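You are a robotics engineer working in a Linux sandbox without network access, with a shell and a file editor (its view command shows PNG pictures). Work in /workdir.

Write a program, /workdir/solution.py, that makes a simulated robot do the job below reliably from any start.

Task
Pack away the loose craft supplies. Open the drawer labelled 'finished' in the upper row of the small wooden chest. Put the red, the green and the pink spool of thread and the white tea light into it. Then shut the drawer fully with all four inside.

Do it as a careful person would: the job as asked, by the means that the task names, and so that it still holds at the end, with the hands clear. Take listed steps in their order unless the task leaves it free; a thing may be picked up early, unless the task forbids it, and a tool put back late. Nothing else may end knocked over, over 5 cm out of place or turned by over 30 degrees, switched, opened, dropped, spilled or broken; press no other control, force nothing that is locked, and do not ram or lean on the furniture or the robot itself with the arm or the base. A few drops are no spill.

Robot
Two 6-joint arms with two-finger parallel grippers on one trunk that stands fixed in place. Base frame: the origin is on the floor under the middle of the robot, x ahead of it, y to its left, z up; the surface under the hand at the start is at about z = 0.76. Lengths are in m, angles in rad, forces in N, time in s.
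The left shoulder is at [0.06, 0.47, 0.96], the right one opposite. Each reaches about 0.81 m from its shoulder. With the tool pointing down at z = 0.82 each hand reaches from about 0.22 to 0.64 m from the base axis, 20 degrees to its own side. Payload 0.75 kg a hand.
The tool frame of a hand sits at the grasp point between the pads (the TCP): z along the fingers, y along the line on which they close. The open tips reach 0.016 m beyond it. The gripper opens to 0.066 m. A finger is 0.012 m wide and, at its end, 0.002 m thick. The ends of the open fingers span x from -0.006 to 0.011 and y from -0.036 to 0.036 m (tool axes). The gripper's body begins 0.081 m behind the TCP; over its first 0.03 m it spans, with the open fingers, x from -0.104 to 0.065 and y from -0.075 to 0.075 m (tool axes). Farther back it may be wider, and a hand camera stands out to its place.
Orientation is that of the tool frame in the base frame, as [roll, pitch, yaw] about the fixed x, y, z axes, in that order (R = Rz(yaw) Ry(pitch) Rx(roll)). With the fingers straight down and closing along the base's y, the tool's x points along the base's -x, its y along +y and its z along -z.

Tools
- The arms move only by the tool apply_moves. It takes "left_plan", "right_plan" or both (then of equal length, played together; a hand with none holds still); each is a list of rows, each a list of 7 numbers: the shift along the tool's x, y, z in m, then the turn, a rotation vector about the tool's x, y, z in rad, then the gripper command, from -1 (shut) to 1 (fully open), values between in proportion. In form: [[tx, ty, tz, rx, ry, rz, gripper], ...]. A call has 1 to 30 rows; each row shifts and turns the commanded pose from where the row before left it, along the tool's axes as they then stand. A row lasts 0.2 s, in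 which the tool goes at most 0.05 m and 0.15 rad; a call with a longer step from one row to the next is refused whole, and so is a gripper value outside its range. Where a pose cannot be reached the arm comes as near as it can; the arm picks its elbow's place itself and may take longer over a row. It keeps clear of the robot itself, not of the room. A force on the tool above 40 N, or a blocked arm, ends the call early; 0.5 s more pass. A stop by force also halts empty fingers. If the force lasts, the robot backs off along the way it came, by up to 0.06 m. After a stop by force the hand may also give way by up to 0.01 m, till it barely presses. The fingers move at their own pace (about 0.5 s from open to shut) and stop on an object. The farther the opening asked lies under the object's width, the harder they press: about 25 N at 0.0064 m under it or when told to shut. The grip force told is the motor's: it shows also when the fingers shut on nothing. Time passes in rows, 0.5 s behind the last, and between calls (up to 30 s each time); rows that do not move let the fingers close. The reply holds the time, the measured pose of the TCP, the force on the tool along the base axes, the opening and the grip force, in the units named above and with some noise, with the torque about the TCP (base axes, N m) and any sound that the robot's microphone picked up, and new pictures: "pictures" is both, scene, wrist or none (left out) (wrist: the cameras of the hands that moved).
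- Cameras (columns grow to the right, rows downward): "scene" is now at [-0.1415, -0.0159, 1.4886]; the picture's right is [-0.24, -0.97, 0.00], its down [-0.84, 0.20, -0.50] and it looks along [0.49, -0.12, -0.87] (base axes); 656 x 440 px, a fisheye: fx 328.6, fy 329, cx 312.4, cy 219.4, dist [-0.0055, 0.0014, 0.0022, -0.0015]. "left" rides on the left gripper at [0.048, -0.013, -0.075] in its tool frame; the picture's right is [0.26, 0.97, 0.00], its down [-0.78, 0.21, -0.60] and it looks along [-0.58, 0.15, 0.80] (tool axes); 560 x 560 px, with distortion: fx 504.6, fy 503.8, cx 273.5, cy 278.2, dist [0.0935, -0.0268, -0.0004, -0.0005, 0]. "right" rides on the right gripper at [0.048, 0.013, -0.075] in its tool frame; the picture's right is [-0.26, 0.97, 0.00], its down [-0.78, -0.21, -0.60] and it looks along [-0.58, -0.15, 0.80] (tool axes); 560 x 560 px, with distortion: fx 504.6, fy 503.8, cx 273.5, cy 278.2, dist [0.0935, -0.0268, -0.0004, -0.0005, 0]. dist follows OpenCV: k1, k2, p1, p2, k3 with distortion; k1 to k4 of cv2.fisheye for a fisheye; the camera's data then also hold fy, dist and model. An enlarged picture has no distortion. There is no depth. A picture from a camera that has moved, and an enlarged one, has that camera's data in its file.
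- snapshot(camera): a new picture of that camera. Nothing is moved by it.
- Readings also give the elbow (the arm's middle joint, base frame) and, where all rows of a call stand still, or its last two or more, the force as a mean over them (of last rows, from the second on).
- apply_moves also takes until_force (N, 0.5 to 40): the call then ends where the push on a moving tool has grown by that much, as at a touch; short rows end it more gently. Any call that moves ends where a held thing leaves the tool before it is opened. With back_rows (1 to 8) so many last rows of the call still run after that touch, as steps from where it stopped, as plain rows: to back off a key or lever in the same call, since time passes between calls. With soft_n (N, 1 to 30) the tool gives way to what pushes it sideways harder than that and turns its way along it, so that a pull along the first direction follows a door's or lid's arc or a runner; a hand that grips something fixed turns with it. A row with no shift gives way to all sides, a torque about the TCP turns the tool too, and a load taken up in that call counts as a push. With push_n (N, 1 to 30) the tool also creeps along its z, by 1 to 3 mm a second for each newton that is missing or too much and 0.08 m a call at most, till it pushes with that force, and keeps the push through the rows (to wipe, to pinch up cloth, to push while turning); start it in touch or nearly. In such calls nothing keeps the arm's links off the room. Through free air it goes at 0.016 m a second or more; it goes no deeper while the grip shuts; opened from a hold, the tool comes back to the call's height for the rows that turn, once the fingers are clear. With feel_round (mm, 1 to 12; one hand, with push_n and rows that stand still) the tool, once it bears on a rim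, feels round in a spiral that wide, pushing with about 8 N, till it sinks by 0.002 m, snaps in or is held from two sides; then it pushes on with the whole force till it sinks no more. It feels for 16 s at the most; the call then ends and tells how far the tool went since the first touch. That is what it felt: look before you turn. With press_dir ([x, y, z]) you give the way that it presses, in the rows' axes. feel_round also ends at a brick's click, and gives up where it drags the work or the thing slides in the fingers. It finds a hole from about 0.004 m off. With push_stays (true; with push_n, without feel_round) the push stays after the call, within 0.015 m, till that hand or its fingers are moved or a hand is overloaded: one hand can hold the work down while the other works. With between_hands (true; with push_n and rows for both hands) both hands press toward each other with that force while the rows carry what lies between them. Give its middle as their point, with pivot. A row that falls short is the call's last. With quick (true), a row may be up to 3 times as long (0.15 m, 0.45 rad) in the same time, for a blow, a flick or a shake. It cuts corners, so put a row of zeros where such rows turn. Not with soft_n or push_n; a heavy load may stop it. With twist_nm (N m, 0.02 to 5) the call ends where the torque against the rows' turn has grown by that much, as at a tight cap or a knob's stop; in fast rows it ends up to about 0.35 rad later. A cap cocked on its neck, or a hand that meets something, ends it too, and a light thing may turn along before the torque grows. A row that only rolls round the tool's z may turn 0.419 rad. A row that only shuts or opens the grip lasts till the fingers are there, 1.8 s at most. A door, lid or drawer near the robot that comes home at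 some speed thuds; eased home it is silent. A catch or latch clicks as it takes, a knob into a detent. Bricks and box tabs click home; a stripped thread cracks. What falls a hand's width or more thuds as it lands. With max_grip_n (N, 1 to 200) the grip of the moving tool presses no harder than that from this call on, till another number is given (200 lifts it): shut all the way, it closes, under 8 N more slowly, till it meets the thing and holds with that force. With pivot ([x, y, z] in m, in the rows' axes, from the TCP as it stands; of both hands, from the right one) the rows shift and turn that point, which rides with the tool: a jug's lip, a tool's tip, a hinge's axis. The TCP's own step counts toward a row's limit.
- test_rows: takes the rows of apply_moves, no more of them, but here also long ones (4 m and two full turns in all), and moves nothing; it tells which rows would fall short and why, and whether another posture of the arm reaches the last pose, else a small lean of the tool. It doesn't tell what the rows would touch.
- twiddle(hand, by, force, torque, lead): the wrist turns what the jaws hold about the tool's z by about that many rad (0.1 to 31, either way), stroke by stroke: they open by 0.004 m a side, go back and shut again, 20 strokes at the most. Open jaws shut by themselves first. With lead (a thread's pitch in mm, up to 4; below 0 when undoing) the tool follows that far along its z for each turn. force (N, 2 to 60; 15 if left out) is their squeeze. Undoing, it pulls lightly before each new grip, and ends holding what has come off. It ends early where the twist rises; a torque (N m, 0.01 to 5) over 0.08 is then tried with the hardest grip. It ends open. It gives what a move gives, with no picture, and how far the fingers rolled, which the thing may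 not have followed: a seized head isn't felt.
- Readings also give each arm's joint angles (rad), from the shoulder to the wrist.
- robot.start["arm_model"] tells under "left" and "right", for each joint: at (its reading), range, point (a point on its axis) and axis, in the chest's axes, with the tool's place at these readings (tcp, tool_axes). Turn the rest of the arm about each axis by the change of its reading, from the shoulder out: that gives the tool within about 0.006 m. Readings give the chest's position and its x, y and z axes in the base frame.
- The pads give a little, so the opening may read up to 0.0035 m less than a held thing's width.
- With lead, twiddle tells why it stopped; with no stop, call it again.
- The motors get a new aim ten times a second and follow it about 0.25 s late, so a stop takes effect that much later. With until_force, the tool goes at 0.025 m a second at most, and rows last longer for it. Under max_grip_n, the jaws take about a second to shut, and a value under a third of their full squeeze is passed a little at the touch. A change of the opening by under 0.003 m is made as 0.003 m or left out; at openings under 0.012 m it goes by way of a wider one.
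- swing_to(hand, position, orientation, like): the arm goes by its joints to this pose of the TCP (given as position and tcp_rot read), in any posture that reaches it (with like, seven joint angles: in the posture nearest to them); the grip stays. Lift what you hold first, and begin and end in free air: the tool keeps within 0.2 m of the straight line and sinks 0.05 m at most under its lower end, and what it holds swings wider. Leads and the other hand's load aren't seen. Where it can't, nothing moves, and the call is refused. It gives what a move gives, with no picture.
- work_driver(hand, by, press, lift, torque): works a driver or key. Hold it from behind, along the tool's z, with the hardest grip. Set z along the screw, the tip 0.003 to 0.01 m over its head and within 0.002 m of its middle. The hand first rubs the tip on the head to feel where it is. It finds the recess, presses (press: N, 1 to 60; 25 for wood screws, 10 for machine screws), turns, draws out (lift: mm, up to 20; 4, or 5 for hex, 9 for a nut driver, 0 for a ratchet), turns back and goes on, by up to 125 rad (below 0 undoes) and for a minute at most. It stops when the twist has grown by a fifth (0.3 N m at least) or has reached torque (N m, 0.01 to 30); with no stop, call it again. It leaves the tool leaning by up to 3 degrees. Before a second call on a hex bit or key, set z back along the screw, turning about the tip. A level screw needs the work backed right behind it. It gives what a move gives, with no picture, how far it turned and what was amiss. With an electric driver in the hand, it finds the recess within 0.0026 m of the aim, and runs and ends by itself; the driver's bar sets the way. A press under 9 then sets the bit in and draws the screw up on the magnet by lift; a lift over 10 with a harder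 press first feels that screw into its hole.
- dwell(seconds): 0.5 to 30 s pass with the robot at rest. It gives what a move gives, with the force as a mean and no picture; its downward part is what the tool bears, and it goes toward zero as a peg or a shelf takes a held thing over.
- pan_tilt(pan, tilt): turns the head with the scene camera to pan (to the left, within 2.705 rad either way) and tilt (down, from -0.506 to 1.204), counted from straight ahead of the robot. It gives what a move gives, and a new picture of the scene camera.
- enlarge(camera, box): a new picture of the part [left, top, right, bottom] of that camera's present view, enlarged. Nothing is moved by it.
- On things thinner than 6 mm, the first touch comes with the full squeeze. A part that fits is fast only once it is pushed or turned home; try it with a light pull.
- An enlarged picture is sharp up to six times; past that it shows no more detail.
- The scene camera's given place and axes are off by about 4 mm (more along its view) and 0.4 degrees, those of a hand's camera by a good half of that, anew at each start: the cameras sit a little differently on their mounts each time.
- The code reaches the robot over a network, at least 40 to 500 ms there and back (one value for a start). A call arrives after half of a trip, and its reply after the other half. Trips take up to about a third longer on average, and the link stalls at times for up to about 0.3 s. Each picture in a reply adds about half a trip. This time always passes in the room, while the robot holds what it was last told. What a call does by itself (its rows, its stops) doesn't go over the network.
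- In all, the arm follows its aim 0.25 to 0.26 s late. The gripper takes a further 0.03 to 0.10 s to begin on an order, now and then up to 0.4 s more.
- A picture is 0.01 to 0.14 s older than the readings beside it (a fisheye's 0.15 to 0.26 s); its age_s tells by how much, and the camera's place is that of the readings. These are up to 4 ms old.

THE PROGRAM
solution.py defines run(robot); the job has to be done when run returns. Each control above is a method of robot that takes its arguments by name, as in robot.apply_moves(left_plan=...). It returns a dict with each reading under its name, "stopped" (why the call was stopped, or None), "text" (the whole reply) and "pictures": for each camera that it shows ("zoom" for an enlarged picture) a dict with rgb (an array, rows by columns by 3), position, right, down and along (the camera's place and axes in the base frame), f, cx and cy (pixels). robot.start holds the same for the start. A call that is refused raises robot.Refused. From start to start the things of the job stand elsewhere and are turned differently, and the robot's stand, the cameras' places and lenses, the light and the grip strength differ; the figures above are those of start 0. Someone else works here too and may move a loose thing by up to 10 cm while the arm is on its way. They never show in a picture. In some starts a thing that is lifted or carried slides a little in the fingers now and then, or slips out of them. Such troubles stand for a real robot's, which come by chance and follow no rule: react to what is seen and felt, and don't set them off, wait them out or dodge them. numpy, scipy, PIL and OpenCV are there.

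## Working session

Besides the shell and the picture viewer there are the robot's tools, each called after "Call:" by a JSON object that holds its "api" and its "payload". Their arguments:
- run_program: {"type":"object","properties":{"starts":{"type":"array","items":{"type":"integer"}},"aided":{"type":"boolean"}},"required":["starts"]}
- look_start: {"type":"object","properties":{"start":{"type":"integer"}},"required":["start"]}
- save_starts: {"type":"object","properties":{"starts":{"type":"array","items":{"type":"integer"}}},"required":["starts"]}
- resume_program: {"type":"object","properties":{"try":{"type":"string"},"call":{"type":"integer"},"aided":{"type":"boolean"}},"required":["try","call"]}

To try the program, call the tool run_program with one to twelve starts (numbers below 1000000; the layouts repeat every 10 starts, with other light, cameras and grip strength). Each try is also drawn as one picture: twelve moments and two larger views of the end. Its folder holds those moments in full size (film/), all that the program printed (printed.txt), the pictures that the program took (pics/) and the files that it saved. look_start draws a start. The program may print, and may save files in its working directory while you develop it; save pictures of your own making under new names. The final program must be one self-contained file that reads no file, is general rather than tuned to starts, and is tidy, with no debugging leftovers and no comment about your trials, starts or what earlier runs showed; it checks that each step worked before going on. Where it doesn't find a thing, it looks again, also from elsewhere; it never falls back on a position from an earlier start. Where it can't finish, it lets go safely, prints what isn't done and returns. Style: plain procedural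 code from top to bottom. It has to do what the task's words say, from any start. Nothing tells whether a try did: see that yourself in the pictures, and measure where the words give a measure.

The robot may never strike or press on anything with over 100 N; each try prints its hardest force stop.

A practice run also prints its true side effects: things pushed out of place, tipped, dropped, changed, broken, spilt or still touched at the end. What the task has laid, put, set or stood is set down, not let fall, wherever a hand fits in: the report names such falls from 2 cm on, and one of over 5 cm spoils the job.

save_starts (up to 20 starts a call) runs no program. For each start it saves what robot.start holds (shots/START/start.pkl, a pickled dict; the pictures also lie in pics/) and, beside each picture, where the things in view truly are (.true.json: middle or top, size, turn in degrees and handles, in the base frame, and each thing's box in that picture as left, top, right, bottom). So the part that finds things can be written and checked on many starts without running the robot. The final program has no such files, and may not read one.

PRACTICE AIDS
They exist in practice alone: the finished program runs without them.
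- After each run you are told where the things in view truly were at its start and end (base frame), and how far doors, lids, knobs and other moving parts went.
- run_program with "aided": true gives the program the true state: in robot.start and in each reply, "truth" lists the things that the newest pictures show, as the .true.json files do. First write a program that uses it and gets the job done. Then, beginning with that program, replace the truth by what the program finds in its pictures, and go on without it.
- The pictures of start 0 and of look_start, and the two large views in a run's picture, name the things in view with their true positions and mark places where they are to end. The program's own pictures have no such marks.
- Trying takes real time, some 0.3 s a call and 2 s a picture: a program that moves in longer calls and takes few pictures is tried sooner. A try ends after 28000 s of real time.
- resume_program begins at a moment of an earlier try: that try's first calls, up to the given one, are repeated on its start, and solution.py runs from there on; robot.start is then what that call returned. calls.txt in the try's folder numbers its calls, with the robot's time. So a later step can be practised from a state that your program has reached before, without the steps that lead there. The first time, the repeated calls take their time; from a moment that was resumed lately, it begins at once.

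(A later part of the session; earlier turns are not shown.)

Call:
{"api": "run_program", "payload": {"starts": [600,601,602,603,604,605,606,607,608,609]}}

```text
start 600: the program ran to its end; ended at 358 s after 219 calls; force stops 0; side effects: none; picture: runs/025_start600/film.png
truly, at the start (base frame, m): finished drawer middle [0.612, 0.006, 0.891], slid to 0.0005 (shut 0.0, open 0.12); thread spool middle [0.309, -0.06, 0.781], turned -96.0 degrees; thread spool middle [0.354, -0.112, 0.781], turned -109.0 degrees; thread spool middle [0.374, 0.179, 0.781], turned 6.0 degrees; tea light middle [0.457, 0.264, 0.772], turned -61.0 degrees; rings drawer middle [0.61, 0.262, 0.891], slid to 0.0014 (shut 0.0, open 0.12); circles drawer middle [0.611, 0.134, 0.891], slid to 0.001 (shut 0.0, open 0.12)
truly, at the end (base frame, m): finished drawer middle [0.612, 0.006, 0.891], slid to -0.0 (shut 0.0, open 0.12); rings drawer middle [0.61, 0.262, 0.891], slid to 0.0014 (shut 0.0, open 0.12)
truly, parts that move: finished drawer slides from 0 (shut) to 120 (open) mm: 0.5 at the start, -0 to 120 on the way, -0 at the end; rings drawer slides from 0 (shut) to 120 (open) mm: 1.4 at the start, 1.4 to 1.4 on the way, 1.4 at the end; circles drawer slides from 0 (shut) to 120 (open) mm: 1 at the start, 1 to 1 on the way, 1 at the end; domes drawer slides from 0 (shut) to 120 (open) mm: 0 at the start, 0 to 0 on the way, 0 at the end; caps drawer slides from 0 (shut) to 120 (open) mm: 0.2 at the start, 0.2 to 0.2 on the way, 0.2 at the end; magnets drawer slides from 0 (shut) to 120 (open) mm: 0.1 at the start, 0.1 to 0.1 on the way, 0.1 at the end
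Done: the three spools and the tea light are in the drawer, and it is shut.

start 601: the program ran to its end; ended at 605 s after 304 calls; force stops 0; side effects: none; picture: runs/025_start601/film.png
truly, at the start (base frame, m): finished drawer middle [0.612, 0.056, 0.891], slid to 0.0005 (shut 0.0, open 0.12); thread spool middle [0.472, -0.141, 0.781], turned 49.0 degrees; thread spool middle [0.453, -0.089, 0.781], turned -154.0 degrees; thread spool middle [0.507, 0.234, 0.781], turned 72.0 degrees; tea light middle [0.407, 0.075, 0.772], turned 35.0 degrees; circles drawer middle [0.611, 0.184, 0.891], slid to 0.001 (shut 0.0, open 0.12)
truly, at the end (base frame, m): finished drawer middle [0.612, 0.056, 0.891], slid to -0.0 (shut 0.0, open 0.12); rings drawer middle [0.61, 0.312, 0.891], slid to 0.0014 (shut 0.0, open 0.12)
truly, parts that move: finished drawer slides from 0 (shut) to 120 (open) mm: 0.5 at the start, -0 to 120 on the way, -0 at the end; circles drawer slides from 0 (shut) to 120 (open) mm: 1 at the start, 1 to 1 on the way, 1 at the end; rings drawer slides from 0 (shut) to 120 (open) mm: 1.4 at the start, 1.4 to 1.4 on the way, 1.4 at the end; domes drawer slides from 0 (shut) to 120 (open) mm: 0 at the start, 0 to 0 on the way, 0 at the end; caps drawer slides from 0 (shut) to 120 (open) mm: 0.2 at the start, 0.2 to 0.2 on the way, 0.2 at the end; magnets drawer slides from 0 (shut) to 120 (open) mm: 0.1 at the start, 0.1 to 0.1 on the way, 0.1 at the end
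Done: the three spools and the tea light are in the drawer, and it is shut.

start 602: the program ran to its end; ended at 361 s after 230 calls; force stops 0; side effects: none; picture: runs/025_start602/film.png
truly, at the start (base frame, m): finished drawer middle [0.612, 0.056, 0.891], slid to 0.0005 (shut 0.0, open 0.12); thread spool middle [0.41, -0.063, 0.781], turned 70.0 degrees; thread spool middle [0.4, -0.123, 0.781], turned 76.0 degrees; thread spool middle [0.429, 0.23, 0.781], turned -131.0 degrees; tea light middle [0.389, 0.084, 0.772], turned -12.0 degrees
truly, at the end (base frame, m): finished drawer middle [0.612, 0.056, 0.891], slid to -0.0 (shut 0.0, open 0.12); thread spool middle [0.634, 0.027, 0.893], turned -163.0 degrees; rings drawer middle [0.61, 0.312, 0.891], slid to 0.0015 (shut 0.0, open 0.12)
truly, parts that move: finished drawer slides from 0 (shut) to 120 (open) mm: 0.5 at the start, -0 to 120 on the way, -0 at the end; rings drawer slides from 0 (shut) to 120 (open) mm: 1.4 at the start, 1.4 to 1.5 on the way, 1.5 at the end; circles drawer slides from 0 (shut) to 120 (open) mm: 1 at the start, 1 to 1 on the way, 1 at the end; domes drawer slides from 0 (shut) to 120 (open) mm: 0 at the start, 0 to 0 on the way, 0 at the end; caps drawer slides from 0 (shut) to 120 (open) mm: 0.2 at the start, 0.2 to 0.2 on the way, 0.2 at the end; magnets drawer slides from 0 (shut) to 120 (open) mm: 0.1 at the start, 0.1 to 0.1 on the way, 0.1 at the end
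Done: the three spools and the tea light are in the drawer, and it is shut.

start 603: the program ran to its end; ended at 429 s after 265 calls; force stops 0; side effects: none; picture: runs/025_start603/film.png
truly, at the start (base frame, m): finished drawer middle [0.612, 0.056, 0.891], slid to 0.0005 (shut 0.0, open 0.12); thread spool middle [0.479, -0.083, 0.781], turned -2.0 degrees; thread spool middle [0.464, -0.006, 0.781], turned 64.0 degrees; thread spool middle [0.288, 0.278, 0.781], turned -18.0 degrees; tea light middle [0.355, 0.135, 0.772], turned -138.0 degrees
truly, at the end (base frame, m): finished drawer middle [0.612, 0.056, 0.891], slid to -0.0 (shut 0.0, open 0.12); thread spool middle [0.633, 0.027, 0.893], turned -21.0 degrees; rings drawer middle [0.61, 0.312, 0.891], slid to 0.0014 (shut 0.0, open 0.12)
truly, parts that move: finished drawer slides from 0 (shut) to 120 (open) mm: 0.5 at the start, -0 to 120 on the way, -0 at the end; rings drawer slides from 0 (shut) to 120 (open) mm: 1.4 at the start, 1.4 to 1.4 on the way, 1.4 at the end; circles drawer slides from 0 (shut) to 120 (open) mm: 1 at the start, 1 to 1 on the way, 1 at the end; domes drawer slides from 0 (shut) to 120 (open) mm: 0 at the start, 0 to 0 on the way, 0 at the end; caps drawer slides from 0 (shut) to 120 (open) mm: 0.2 at the start, 0.2 to 0.2 on the way, 0.2 at the end; magnets drawer slides from 0 (shut) to 120 (open) mm: 0.1 at the start, 0.1 to 0.1 on the way, 0.1 at the end
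Done: the three spools and the tea light are in the drawer, and it is shut.

start 604: the program ran to its end; ended at 349 s after 221 calls; force stops 0; side effects: none; picture: runs/025_start604/film.png
truly, at the start (base frame, m): finished drawer middle [0.612, 0.056, 0.891], slid to 0.0005 (shut 0.0, open 0.12); thread spool middle [0.415, 0.012, 0.781], turned 109.0 degrees; thread spool middle [0.337, -0.133, 0.781], turned -171.0 degrees; thread spool middle [0.391, 0.265, 0.781], turned -79.0 degrees; tea light middle [0.337, 0.243, 0.772], turned 170.0 degrees; circles drawer middle [0.611, 0.184, 0.891], slid to 0.001 (shut 0.0, open 0.12)
truly, at the end (base frame, m): finished drawer middle [0.612, 0.056, 0.891], slid to -0.0 (shut 0.0, open 0.12); thread spool middle [0.645, 0.067, 0.893], turned -103.0 degrees; rings drawer middle [0.61, 0.312, 0.891], slid to 0.0015 (shut 0.0, open 0.12)
truly, parts that move: finished drawer slides from 0 (shut) to 120 (open) mm: 0.5 at the start, -0 to 120 on the way, -0 at the end; circles drawer slides from 0 (shut) to 120 (open) mm: 1 at the start, 1 to 1 on the way, 1 at the end; rings drawer slides from 0 (shut) to 120 (open) mm: 1.4 at the start, 1.4 to 1.5 on the way, 1.5 at the end; domes drawer slides from 0 (shut) to 120 (open) mm: 0 at the start, 0 to 0 on the way, 0 at the end; magnets drawer slides from 0 (shut) to 120 (open) mm: 0.1 at the start, 0.1 to 0.1 on the way, 0.1 at the end; caps drawer slides from 0 (shut) to 120 (open) mm: 0.2 at the start, 0.2 to 0.2 on the way, 0.2 at the end
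Done: the three spools and the tea light are in the drawer, and it is shut.

start 605: the program ran to its end; ended at 359 s after 217 calls; force stops 0; side effects: none; picture: runs/025_start605/film.png
truly, at the start (base frame, m): finished drawer middle [0.612, 0.056, 0.891], slid to 0.0005 (shut 0.0, open 0.12); thread spool middle [0.4, -0.056, 0.781], turned -47.0 degrees; thread spool middle [0.322, -0.132, 0.781], turned 141.0 degrees; thread spool middle [0.302, 0.185, 0.781], turned -115.0 degrees; tea light middle [0.379, 0.174, 0.772], turned -87.0 degrees
truly, at the end (base frame, m): finished drawer middle [0.612, 0.056, 0.891], slid to -0.0 (shut 0.0, open 0.12); rings drawer middle [0.61, 0.312, 0.891], slid to 0.0014 (shut 0.0, open 0.12)
truly, parts that move: finished drawer slides from 0 (shut) to 120 (open) mm: 0.5 at the start, -0 to 120 on the way, -0 at the end; rings drawer slides from 0 (shut) to 120 (open) mm: 1.4 at the start, 1.4 to 1.4 on the way, 1.4 at the end; circles drawer slides from 0 (shut) to 120 (open) mm: 1 at the start, 1 to 1 on the way, 1 at the end; domes drawer slides from 0 (shut) to 120 (open) mm: 0 at the start, 0 to 0 on the way, 0 at the end; caps drawer slides from 0 (shut) to 120 (open) mm: 0.2 at the start, 0.2 to 0.2 on the way, 0.2 at the end; magnets drawer slides from 0 (shut) to 120 (open) mm: 0.1 at the start, 0.1 to 0.1 on the way, 0.1 at the end
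Done: the three spools and the tea light are in the drawer, and it is shut.

start 606: the program ran to its end; ended at 391 s after 240 calls; force stops 0; side effects: none; picture: runs/025_start606/film.png
truly, at the start (base frame, m): finished drawer middle [0.612, 0.106, 0.891], slid to 0.0005 (shut 0.0, open 0.12); thread spool middle [0.387, -0.121, 0.781], turned -133.0 degrees; thread spool middle [0.358, 0.094, 0.781], turned 15.0 degrees; thread spool middle [0.449, 0.416, 0.781], turned 76.0 degrees; tea light middle [0.496, 0.262, 0.772], turned -65.0 degrees; circles drawer middle [0.611, 0.234, 0.891], slid to 0.001 (shut 0.0, open 0.12); rings drawer middle [0.61, 0.362, 0.891], slid to 0.0014 (shut 0.0, open 0.12)
truly, at the end (base frame, m): finished drawer middle [0.612, 0.106, 0.891], slid to -0.0 (shut 0.0, open 0.12); thread spool middle [0.65, 0.112, 0.893], turned 32.0 degrees; rings drawer middle [0.61, 0.362, 0.891], slid to 0.0014 (shut 0.0, open 0.12); circles drawer middle [0.611, 0.234, 0.891], slid to 0.001 (shut 0.0, open 0.12)
truly, parts that move: finished drawer slides from 0 (shut) to 120 (open) mm: 0.5 at the start, -0 to 120 on the way, -0 at the end; circles drawer slides from 0 (shut) to 120 (open) mm: 1 at the start, 1 to 1 on the way, 1 at the end; rings drawer slides from 0 (shut) to 120 (open) mm: 1.4 at the start, 1.4 to 1.4 on the way, 1.4 at the end; domes drawer slides from 0 (shut) to 120 (open) mm: 0 at the start, 0 to 0 on the way, 0 at the end; caps drawer slides from 0 (shut) to 120 (open) mm: 0.2 at the start, 0.2 to 0.2 on the way, 0.2 at the end; magnets drawer slides from 0 (shut) to 120 (open) mm: 0.1 at the start, 0.1 to 0.1 on the way, 0.1 at the end
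Done: the three spools and the tea light are in the drawer, and it is shut.

start 607: the program ran to its end; ended at 455 s after 238 calls; force stops 0; side effects: none; picture: runs/025_start607/film.png
truly, at the start (base frame, m): finished drawer middle [0.612, 0.056, 0.891], slid to 0.0005 (shut 0.0, open 0.12); thread spool middle [0.368, -0.184, 0.781], turned -145.0 degrees; thread spool middle [0.366, -0.005, 0.781], turned 149.0 degrees; thread spool middle [0.415, 0.344, 0.781], turned -60.0 degrees; tea light middle [0.457, 0.1, 0.772], turned -164.0 degrees
truly, at the end (base frame, m): finished drawer middle [0.612, 0.056, 0.891], slid to -0.0 (shut 0.0, open 0.12); rings drawer middle [0.61, 0.312, 0.891], slid to 0.0014 (shut 0.0, open 0.12)
truly, parts that move: finished drawer slides from 0 (shut) to 120 (open) mm: 0.5 at the start, 0 to 120 on the way, -0 at the end; rings drawer slides from 0 (shut) to 120 (open) mm: 1.4 at the start, 1.4 to 1.4 on the way, 1.4 at the end; circles drawer slides from 0 (shut) to 120 (open) mm: 1 at the start, 1 to 1 on the way, 1 at the end; domes drawer slides from 0 (shut) to 120 (open) mm: 0 at the start, 0 to 0 on the way, 0 at the end; caps drawer slides from 0 (shut) to 120 (open) mm: 0.2 at the start, 0.2 to 0.2 on the way, 0.2 at the end; magnets drawer slides from 0 (shut) to 120 (open) mm: 0.1 at the start, 0.1 to 0.1 on the way, 0.1 at the end
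Done: the three spools and the tea light are in the drawer, and it is shut.

start 608: the program ran to its end; ended at 410 s after 256 calls; force stops 0; side effects: none; picture: runs/025_start608/film.png
truly, at the start (base frame, m): finished drawer middle [0.612, 0.056, 0.891], slid to 0.0005 (shut 0.0, open 0.12); thread spool middle [0.479, -0.176, 0.781], turned 81.0 degrees; thread spool middle [0.3, -0.235, 0.781], turned -117.0 degrees; thread spool middle [0.364, 0.372, 0.781], turned -110.0 degrees; tea light middle [0.425, 0.195, 0.772], turned -78.0 degrees; circles drawer middle [0.611, 0.184, 0.891], slid to 0.001 (shut 0.0, open 0.12)
truly, at the end (base frame, m): finished drawer middle [0.612, 0.056, 0.891], slid to -0.0 (shut 0.0, open 0.12); thread spool middle [0.649, 0.062, 0.893], turned -28.0 degrees; rings drawer middle [0.61, 0.312, 0.891], slid to 0.0014 (shut 0.0, open 0.12)
truly, parts that move: finished drawer slides from 0 (shut) to 120 (open) mm: 0.5 at the start, -0 to 120 on the way, -0 at the end; circles drawer slides from 0 (shut) to 120 (open) mm: 1 at the start, 1 to 1 on the way, 1 at the end; rings drawer slides from 0 (shut) to 120 (open) mm: 1.4 at the start, 1.4 to 1.4 on the way, 1.4 at the end; domes drawer slides from 0 (shut) to 120 (open) mm: 0 at the start, 0 to 0 on the way, 0 at the end; magnets drawer slides from 0 (shut) to 120 (open) mm: 0.1 at the start, 0.1 to 0.1 on the way, 0.1 at the end; caps drawer slides from 0 (shut) to 120 (open) mm: 0.2 at the start, 0.2 to 0.2 on the way, 0.2 at the end
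Done: the three spools and the tea light are in the drawer, and it is shut.

start 609: the program ran to its end; ended at 386 s after 242 calls; force stops 0; side effects: none; picture: runs/025_start609/film.png
truly, at the start (base frame, m): finished drawer middle [0.612, 0.006, 0.891], slid to 0.0005 (shut 0.0, open 0.12); thread spool middle [0.315, -0.08, 0.781], turned -91.0 degrees; thread spool middle [0.366, -0.266, 0.781], turned 40.0 degrees; thread spool middle [0.322, 0.24, 0.781], turned 158.0 degrees; tea light middle [0.356, 0.005, 0.772], turned 70.0 degrees
truly, at the end (base frame, m): finished drawer middle [0.612, 0.006, 0.891], slid to -0.0 (shut 0.0, open 0.12); thread spool middle [0.637, -0.024, 0.893], turned 143.0 degrees; rings drawer middle [0.61, 0.262, 0.891], slid to 0.0014 (shut 0.0, open 0.12)
truly, parts that move: finished drawer slides from 0 (shut) to 120 (open) mm: 0.5 at the start, -0 to 120 on the way, -0 at the end; rings drawer slides from 0 (shut) to 120 (open) mm: 1.4 at the start, 1.4 to 1.4 on the way, 1.4 at the end; circles drawer slides from 0 (shut) to 120 (open) mm: 1 at the start, 1 to 1 on the way, 1 at the end; domes drawer slides from 0 (shut) to 120 (open) mm: 0 at the start, 0 to 0 on the way, 0 at the end; magnets drawer slides from 0 (shut) to 120 (open) mm: 0.1 at the start, 0.1 to 0.1 on the way, 0.1 at the end; caps drawer slides from 0 (shut) to 120 (open) mm: 0.2 at the start, 0.2 to 0.2 on the way, 0.2 at the end
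Done: the three spools and the tea light are in the drawer, and it is shut.
```

```bash
cd /workdir && ls runs/025_start601 runs/025_start601/film && ls runs/025_start601/pics | grep png | tail -22 && tail -32 runs/025_start601/calls.txt | cut -c1-110
```

```text
runs/025_start601:
calls.txt
film
film.png
pics
printed.txt
solution.py

runs/025_start601/film:
00_0s.png
01_24s.png
02_55s.png
03_93s.png
04_118s.png
05_155s.png
06_194s.png
07_246s.png
08_308s.png
09_403s.png
10_499s.png
11_605s.png
261_left.png
264_left.png
268_left.png
271_left.png
275_left.png
284_zoom.png
285_zoom.png
288_left.png
291_left.png
293_left.png
296_left.png
302_left.png
307_left.png
314_left.png
321_left.png
327_zoom.png
328_zoom.png
331_left.png
336_left.png
345_left.png
347_zoom.png
348_zoom.png
273 539.6 s apply_moves
274 541.1 s apply_moves
275 542.6 s apply_moves
276 544.4 s apply_moves
277 545.8 s apply_moves
278 547.4 s apply_moves
279 548.6 s apply_moves
280 550.3 s apply_moves
281 552.0 s apply_moves
282 553.3 s apply_moves
283 559.3 s apply_moves
284 559.7 s enlarge
285 560.5 s enlarge
286 562.6 s apply_moves
287 568.6 s apply_moves
288 569.7 s apply_moves
289 572.8 s apply_moves
290 574.7 s apply_moves
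291 575.9 s apply_moves
292 577.0 s apply_moves
293 578.1 s apply_moves
294 580.5 s apply_moves
295 581.6 s apply_moves
296 582.7 s apply_moves
297 588.6 s apply_moves
298 591.8 s apply_moves
299 594.1 s apply_moves
300 595.7 s apply_moves
301 596.8 s apply_moves
302 603.5 s apply_moves
303 604.0 s enlarge
304 604.7 s enlarge
```

View /workdir/runs/025_start601/film.png

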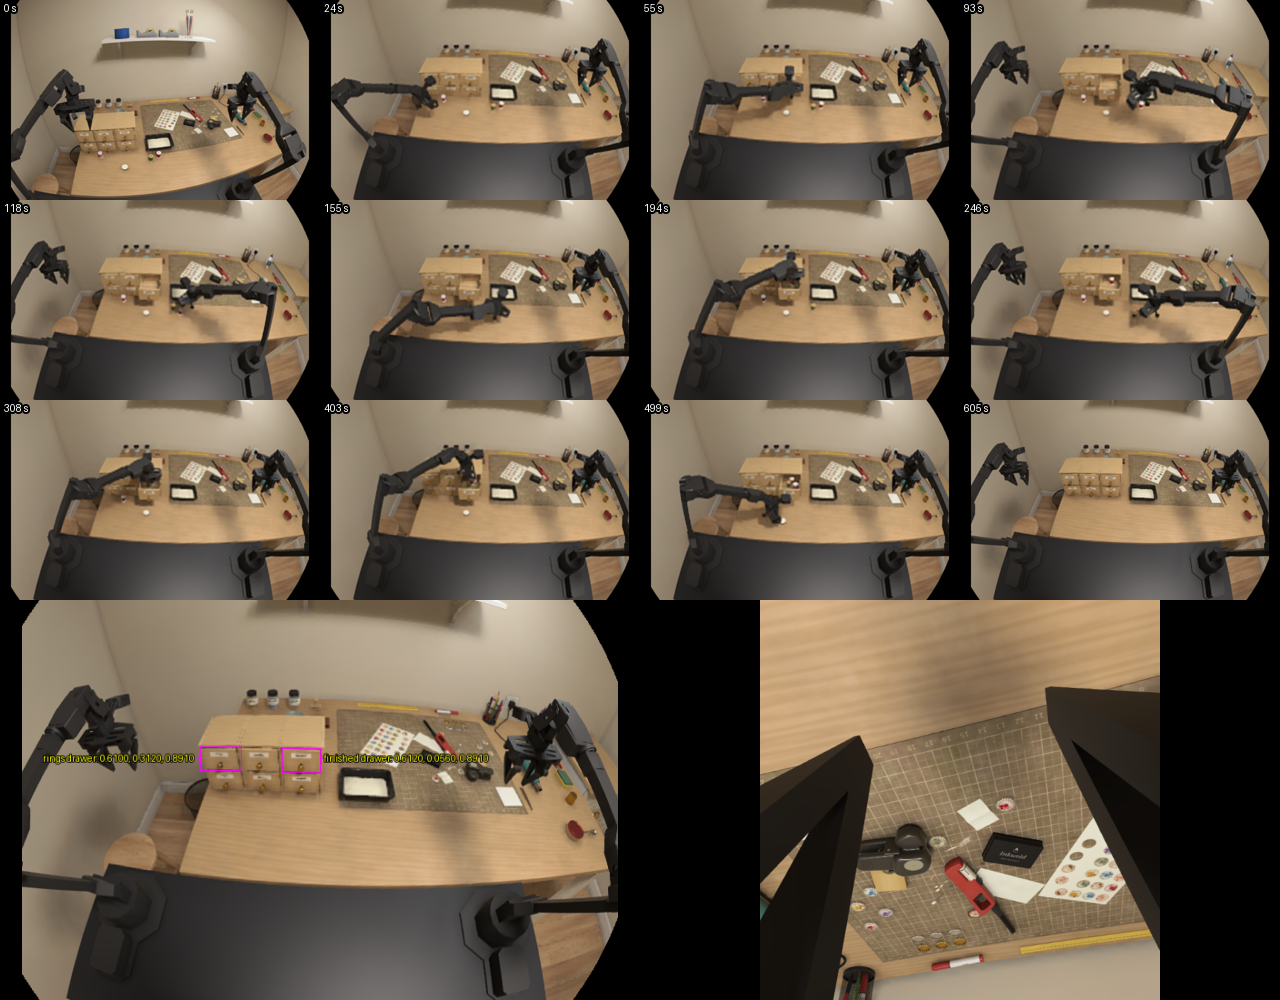

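```bash
cd /workdir && cat > dev/sheet.py <<'E'
import sys,glob,cv2,numpy as np,os
tiles=[]
for d in sys.argv[1:]:
    h=sorted(glob.glob(d+'/pics/*_left.png')+glob.glob(d+'/pics/*_right.png'),key=lambda p:int(os.path.basename(p).split('_')[0]))
    z=sorted(glob.glob(d+'/pics/*_zoom.png'),key=lambda p:int(os.path.basename(p).split('_')[0]))
    a=cv2.resize(cv2.imread(h[-4]),(250,250),interpolation=cv2.INTER_AREA); b=cv2.resize(cv2.imread(z[-1]),(250,250),interpolation=cv2.INTER_AREA)
    cv2.putText(a,d.split('start')[-1],(4,18),0,0.6,(0,255,255),2)
    tiles.append(np.hstack([a,b]))
while len(tiles)%3: tiles.append(0*tiles[0])
cv2.imwrite('view/a.png',np.vstack([np.hstack(tiles[i:i+3]) for i in range(0,len(tiles),3)]))
E
python3 dev/sheet.py runs/025_start60*; cat runs/025_start60*/printed.txt | sort | uniq -c
```

```text
     10 Done: the three spools and the tea light are in the drawer, and it is shut.
```

View /workdir/view/a.png

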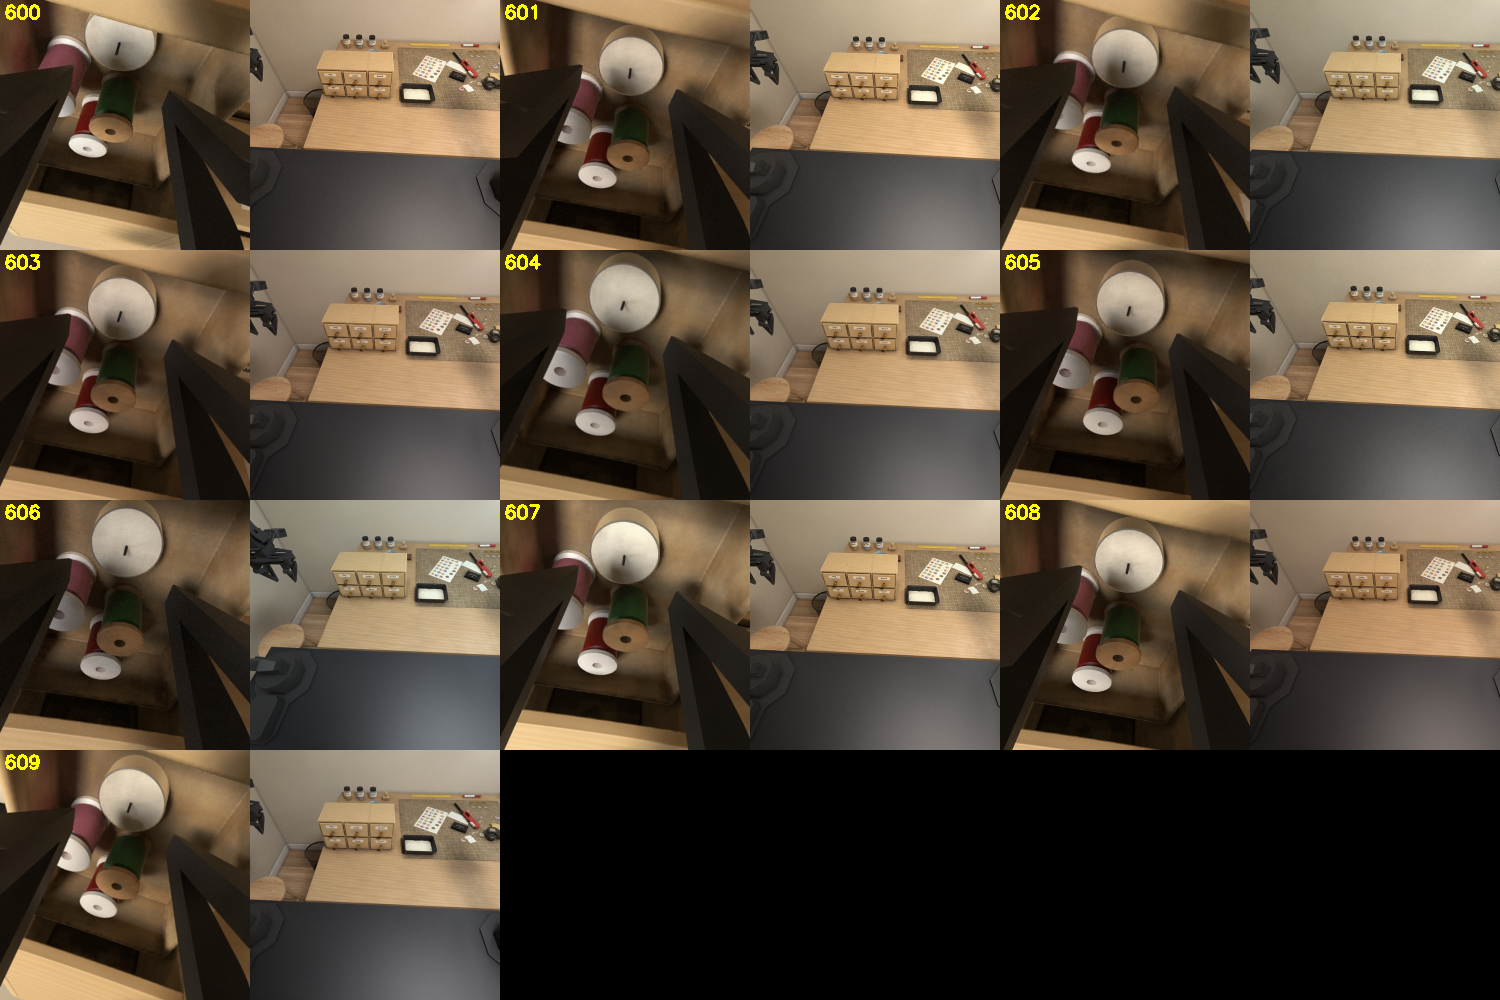

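```bash
cd /workdir && cat dev/wp.py; awk '{ if (NR>1 && $2-p>9) print $1, $2, $2-p, $4; p=$2}' runs/025_start601/calls.txt; ls runs/025_start601/pics | grep png | tr '\n' ' '
```

```text
# wrist pictures of a run: wp.py rundir from to [size cols]; prints truth
import sys,pickle,cv2,numpy as np
d,a,b=sys.argv[1],int(sys.argv[2]),int(sys.argv[3]); size=int(sys.argv[4]) if len(sys.argv)>4 else 330; cols=int(sys.argv[5]) if len(sys.argv)>5 else 4
L=pickle.load(open(d+'/log.pkl','rb')); ims=[]
for i,(m,kw,o) in enumerate(L):
    if a<=i<=b:
        for k,p in (o.get('pictures') or {}).items():
            if k in('left','right') or (k=='zoom' and len(sys.argv)>6):
                im=cv2.resize(p['rgb'][...,::-1],(size,size),interpolation=cv2.INTER_AREA); im=im[::-1,::-1].copy() if k!='zoom' else im
                cv2.putText(im,str(i),(5,22),0,0.7,(0,255,255),2); ims.append(im)
                print(i,'; '.join(f"{t['name'][:6]} {np.round(np.array(t['centre'])*1000).astype(int).tolist()}"+(f" t{t['tilt']}" if 'tilt' in t else '')+(f" now{t['now']}" if 'now' in t else '') for t in o.get('truth',[]) if t['name'] in('thread spool','tea light','finished drawer','findings chest')))
ims+=[np.zeros_like(ims[0])]*(-len(ims)%cols); cv2.imwrite('view/a.png',np.vstack([np.hstack(ims[i:i+cols]) for i in range(0,len(ims),cols)]))
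000_left.png 000_right.png 000_scene.png 002_scene.png 003_zoom.png 004_zoom.png 005_zoom.png 006_zoom.png 007_zoom.png 009_zoom.png 010_zoom.png 014_left.png 016_left.png 019_left.png 022_left.png 025_zoom.png 026_zoom.png 030_left.png 035_left.png 049_left.png 052_zoom.png 053_zoom.png 057_right.png 059_right.png 062_right.png 065_right.png 069_right.png 074_right.png 079_zoom.png 080_zoom.png 084_left.png 086_left.png 090_left.png 093_left.png 100_left.png 110_left.png 121_left.png 127_zoom.png 128_zoom.png 131_right.png 135_right.png 137_right.png 140_right.png 143_right.png 151_zoom.png 152_zoom.png 156_left.png 158_left.png 160_left.png 163_left.png 170_left.png 180_left.png 188_left.png 193_zoom.png 194_zoom.png 198_left.png 200_left.png 202_left.png 206_left.png 211_left.png 220_zoom.png 221_zoom.png 224_left.png 227_left.png 229_left.png 232_left.png 236_left.png 244_left.png 251_left.png 257_zoom.png 258_zoom.png 261_left.png 264_left.png 268_left.png 271_left.png 275_left.png 284_zoom.png 285_zoom.png 288_left.png 291_left.png 293_left.png 296_left.png 302_left.png 307_left.png 314_left.png 321_left.png 327_zoom.png 328_zoom.png 331_left.png 336_left.png 345_left.png 347_zoom.png 348_zoom.png 
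```

```bash
cd /workdir && cat > dev/pp.py <<'E'
# contact sheet from a run's pics/: pp.py run from to [size cols]
import sys,glob,os,cv2,numpy as np
d,a,b=sys.argv[1],int(sys.argv[2]),int(sys.argv[3]); size=int(sys.argv[4]) if len(sys.argv)>4 else 240; cols=int(sys.argv[5]) if len(sys.argv)>5 else 6
ims=[];prev=None
for p in sorted(glob.glob(d+'/pics/*.png'),key=lambda p:int(os.path.basename(p).split('_')[0])):
    n,k=os.path.basename(p)[:-4].split('_'); n=int(n)
    if a<=n<=b:
        im=cv2.resize(cv2.imread(p),(size,size),interpolation=cv2.INTER_AREA); im=im[::-1,::-1].copy() if k in('left','right') else im
        cv2.putText(im,str(n),(5,22),0,0.7,(0,255,255),2)
        if k=='zoom' and prev==n-1: prev=None; continue
        ims.append(im); prev=n if k=='zoom' else None
ims+=[np.zeros_like(ims[0])]*(-len(ims)%cols); cv2.imwrite('view/a.png',np.vstack([np.hstack(ims[i:i+cols]) for i in range(0,len(ims),cols)]))
E
python3 dev/pp.py runs/025_start601 193 322 220 7
```

```text
(no output)
```

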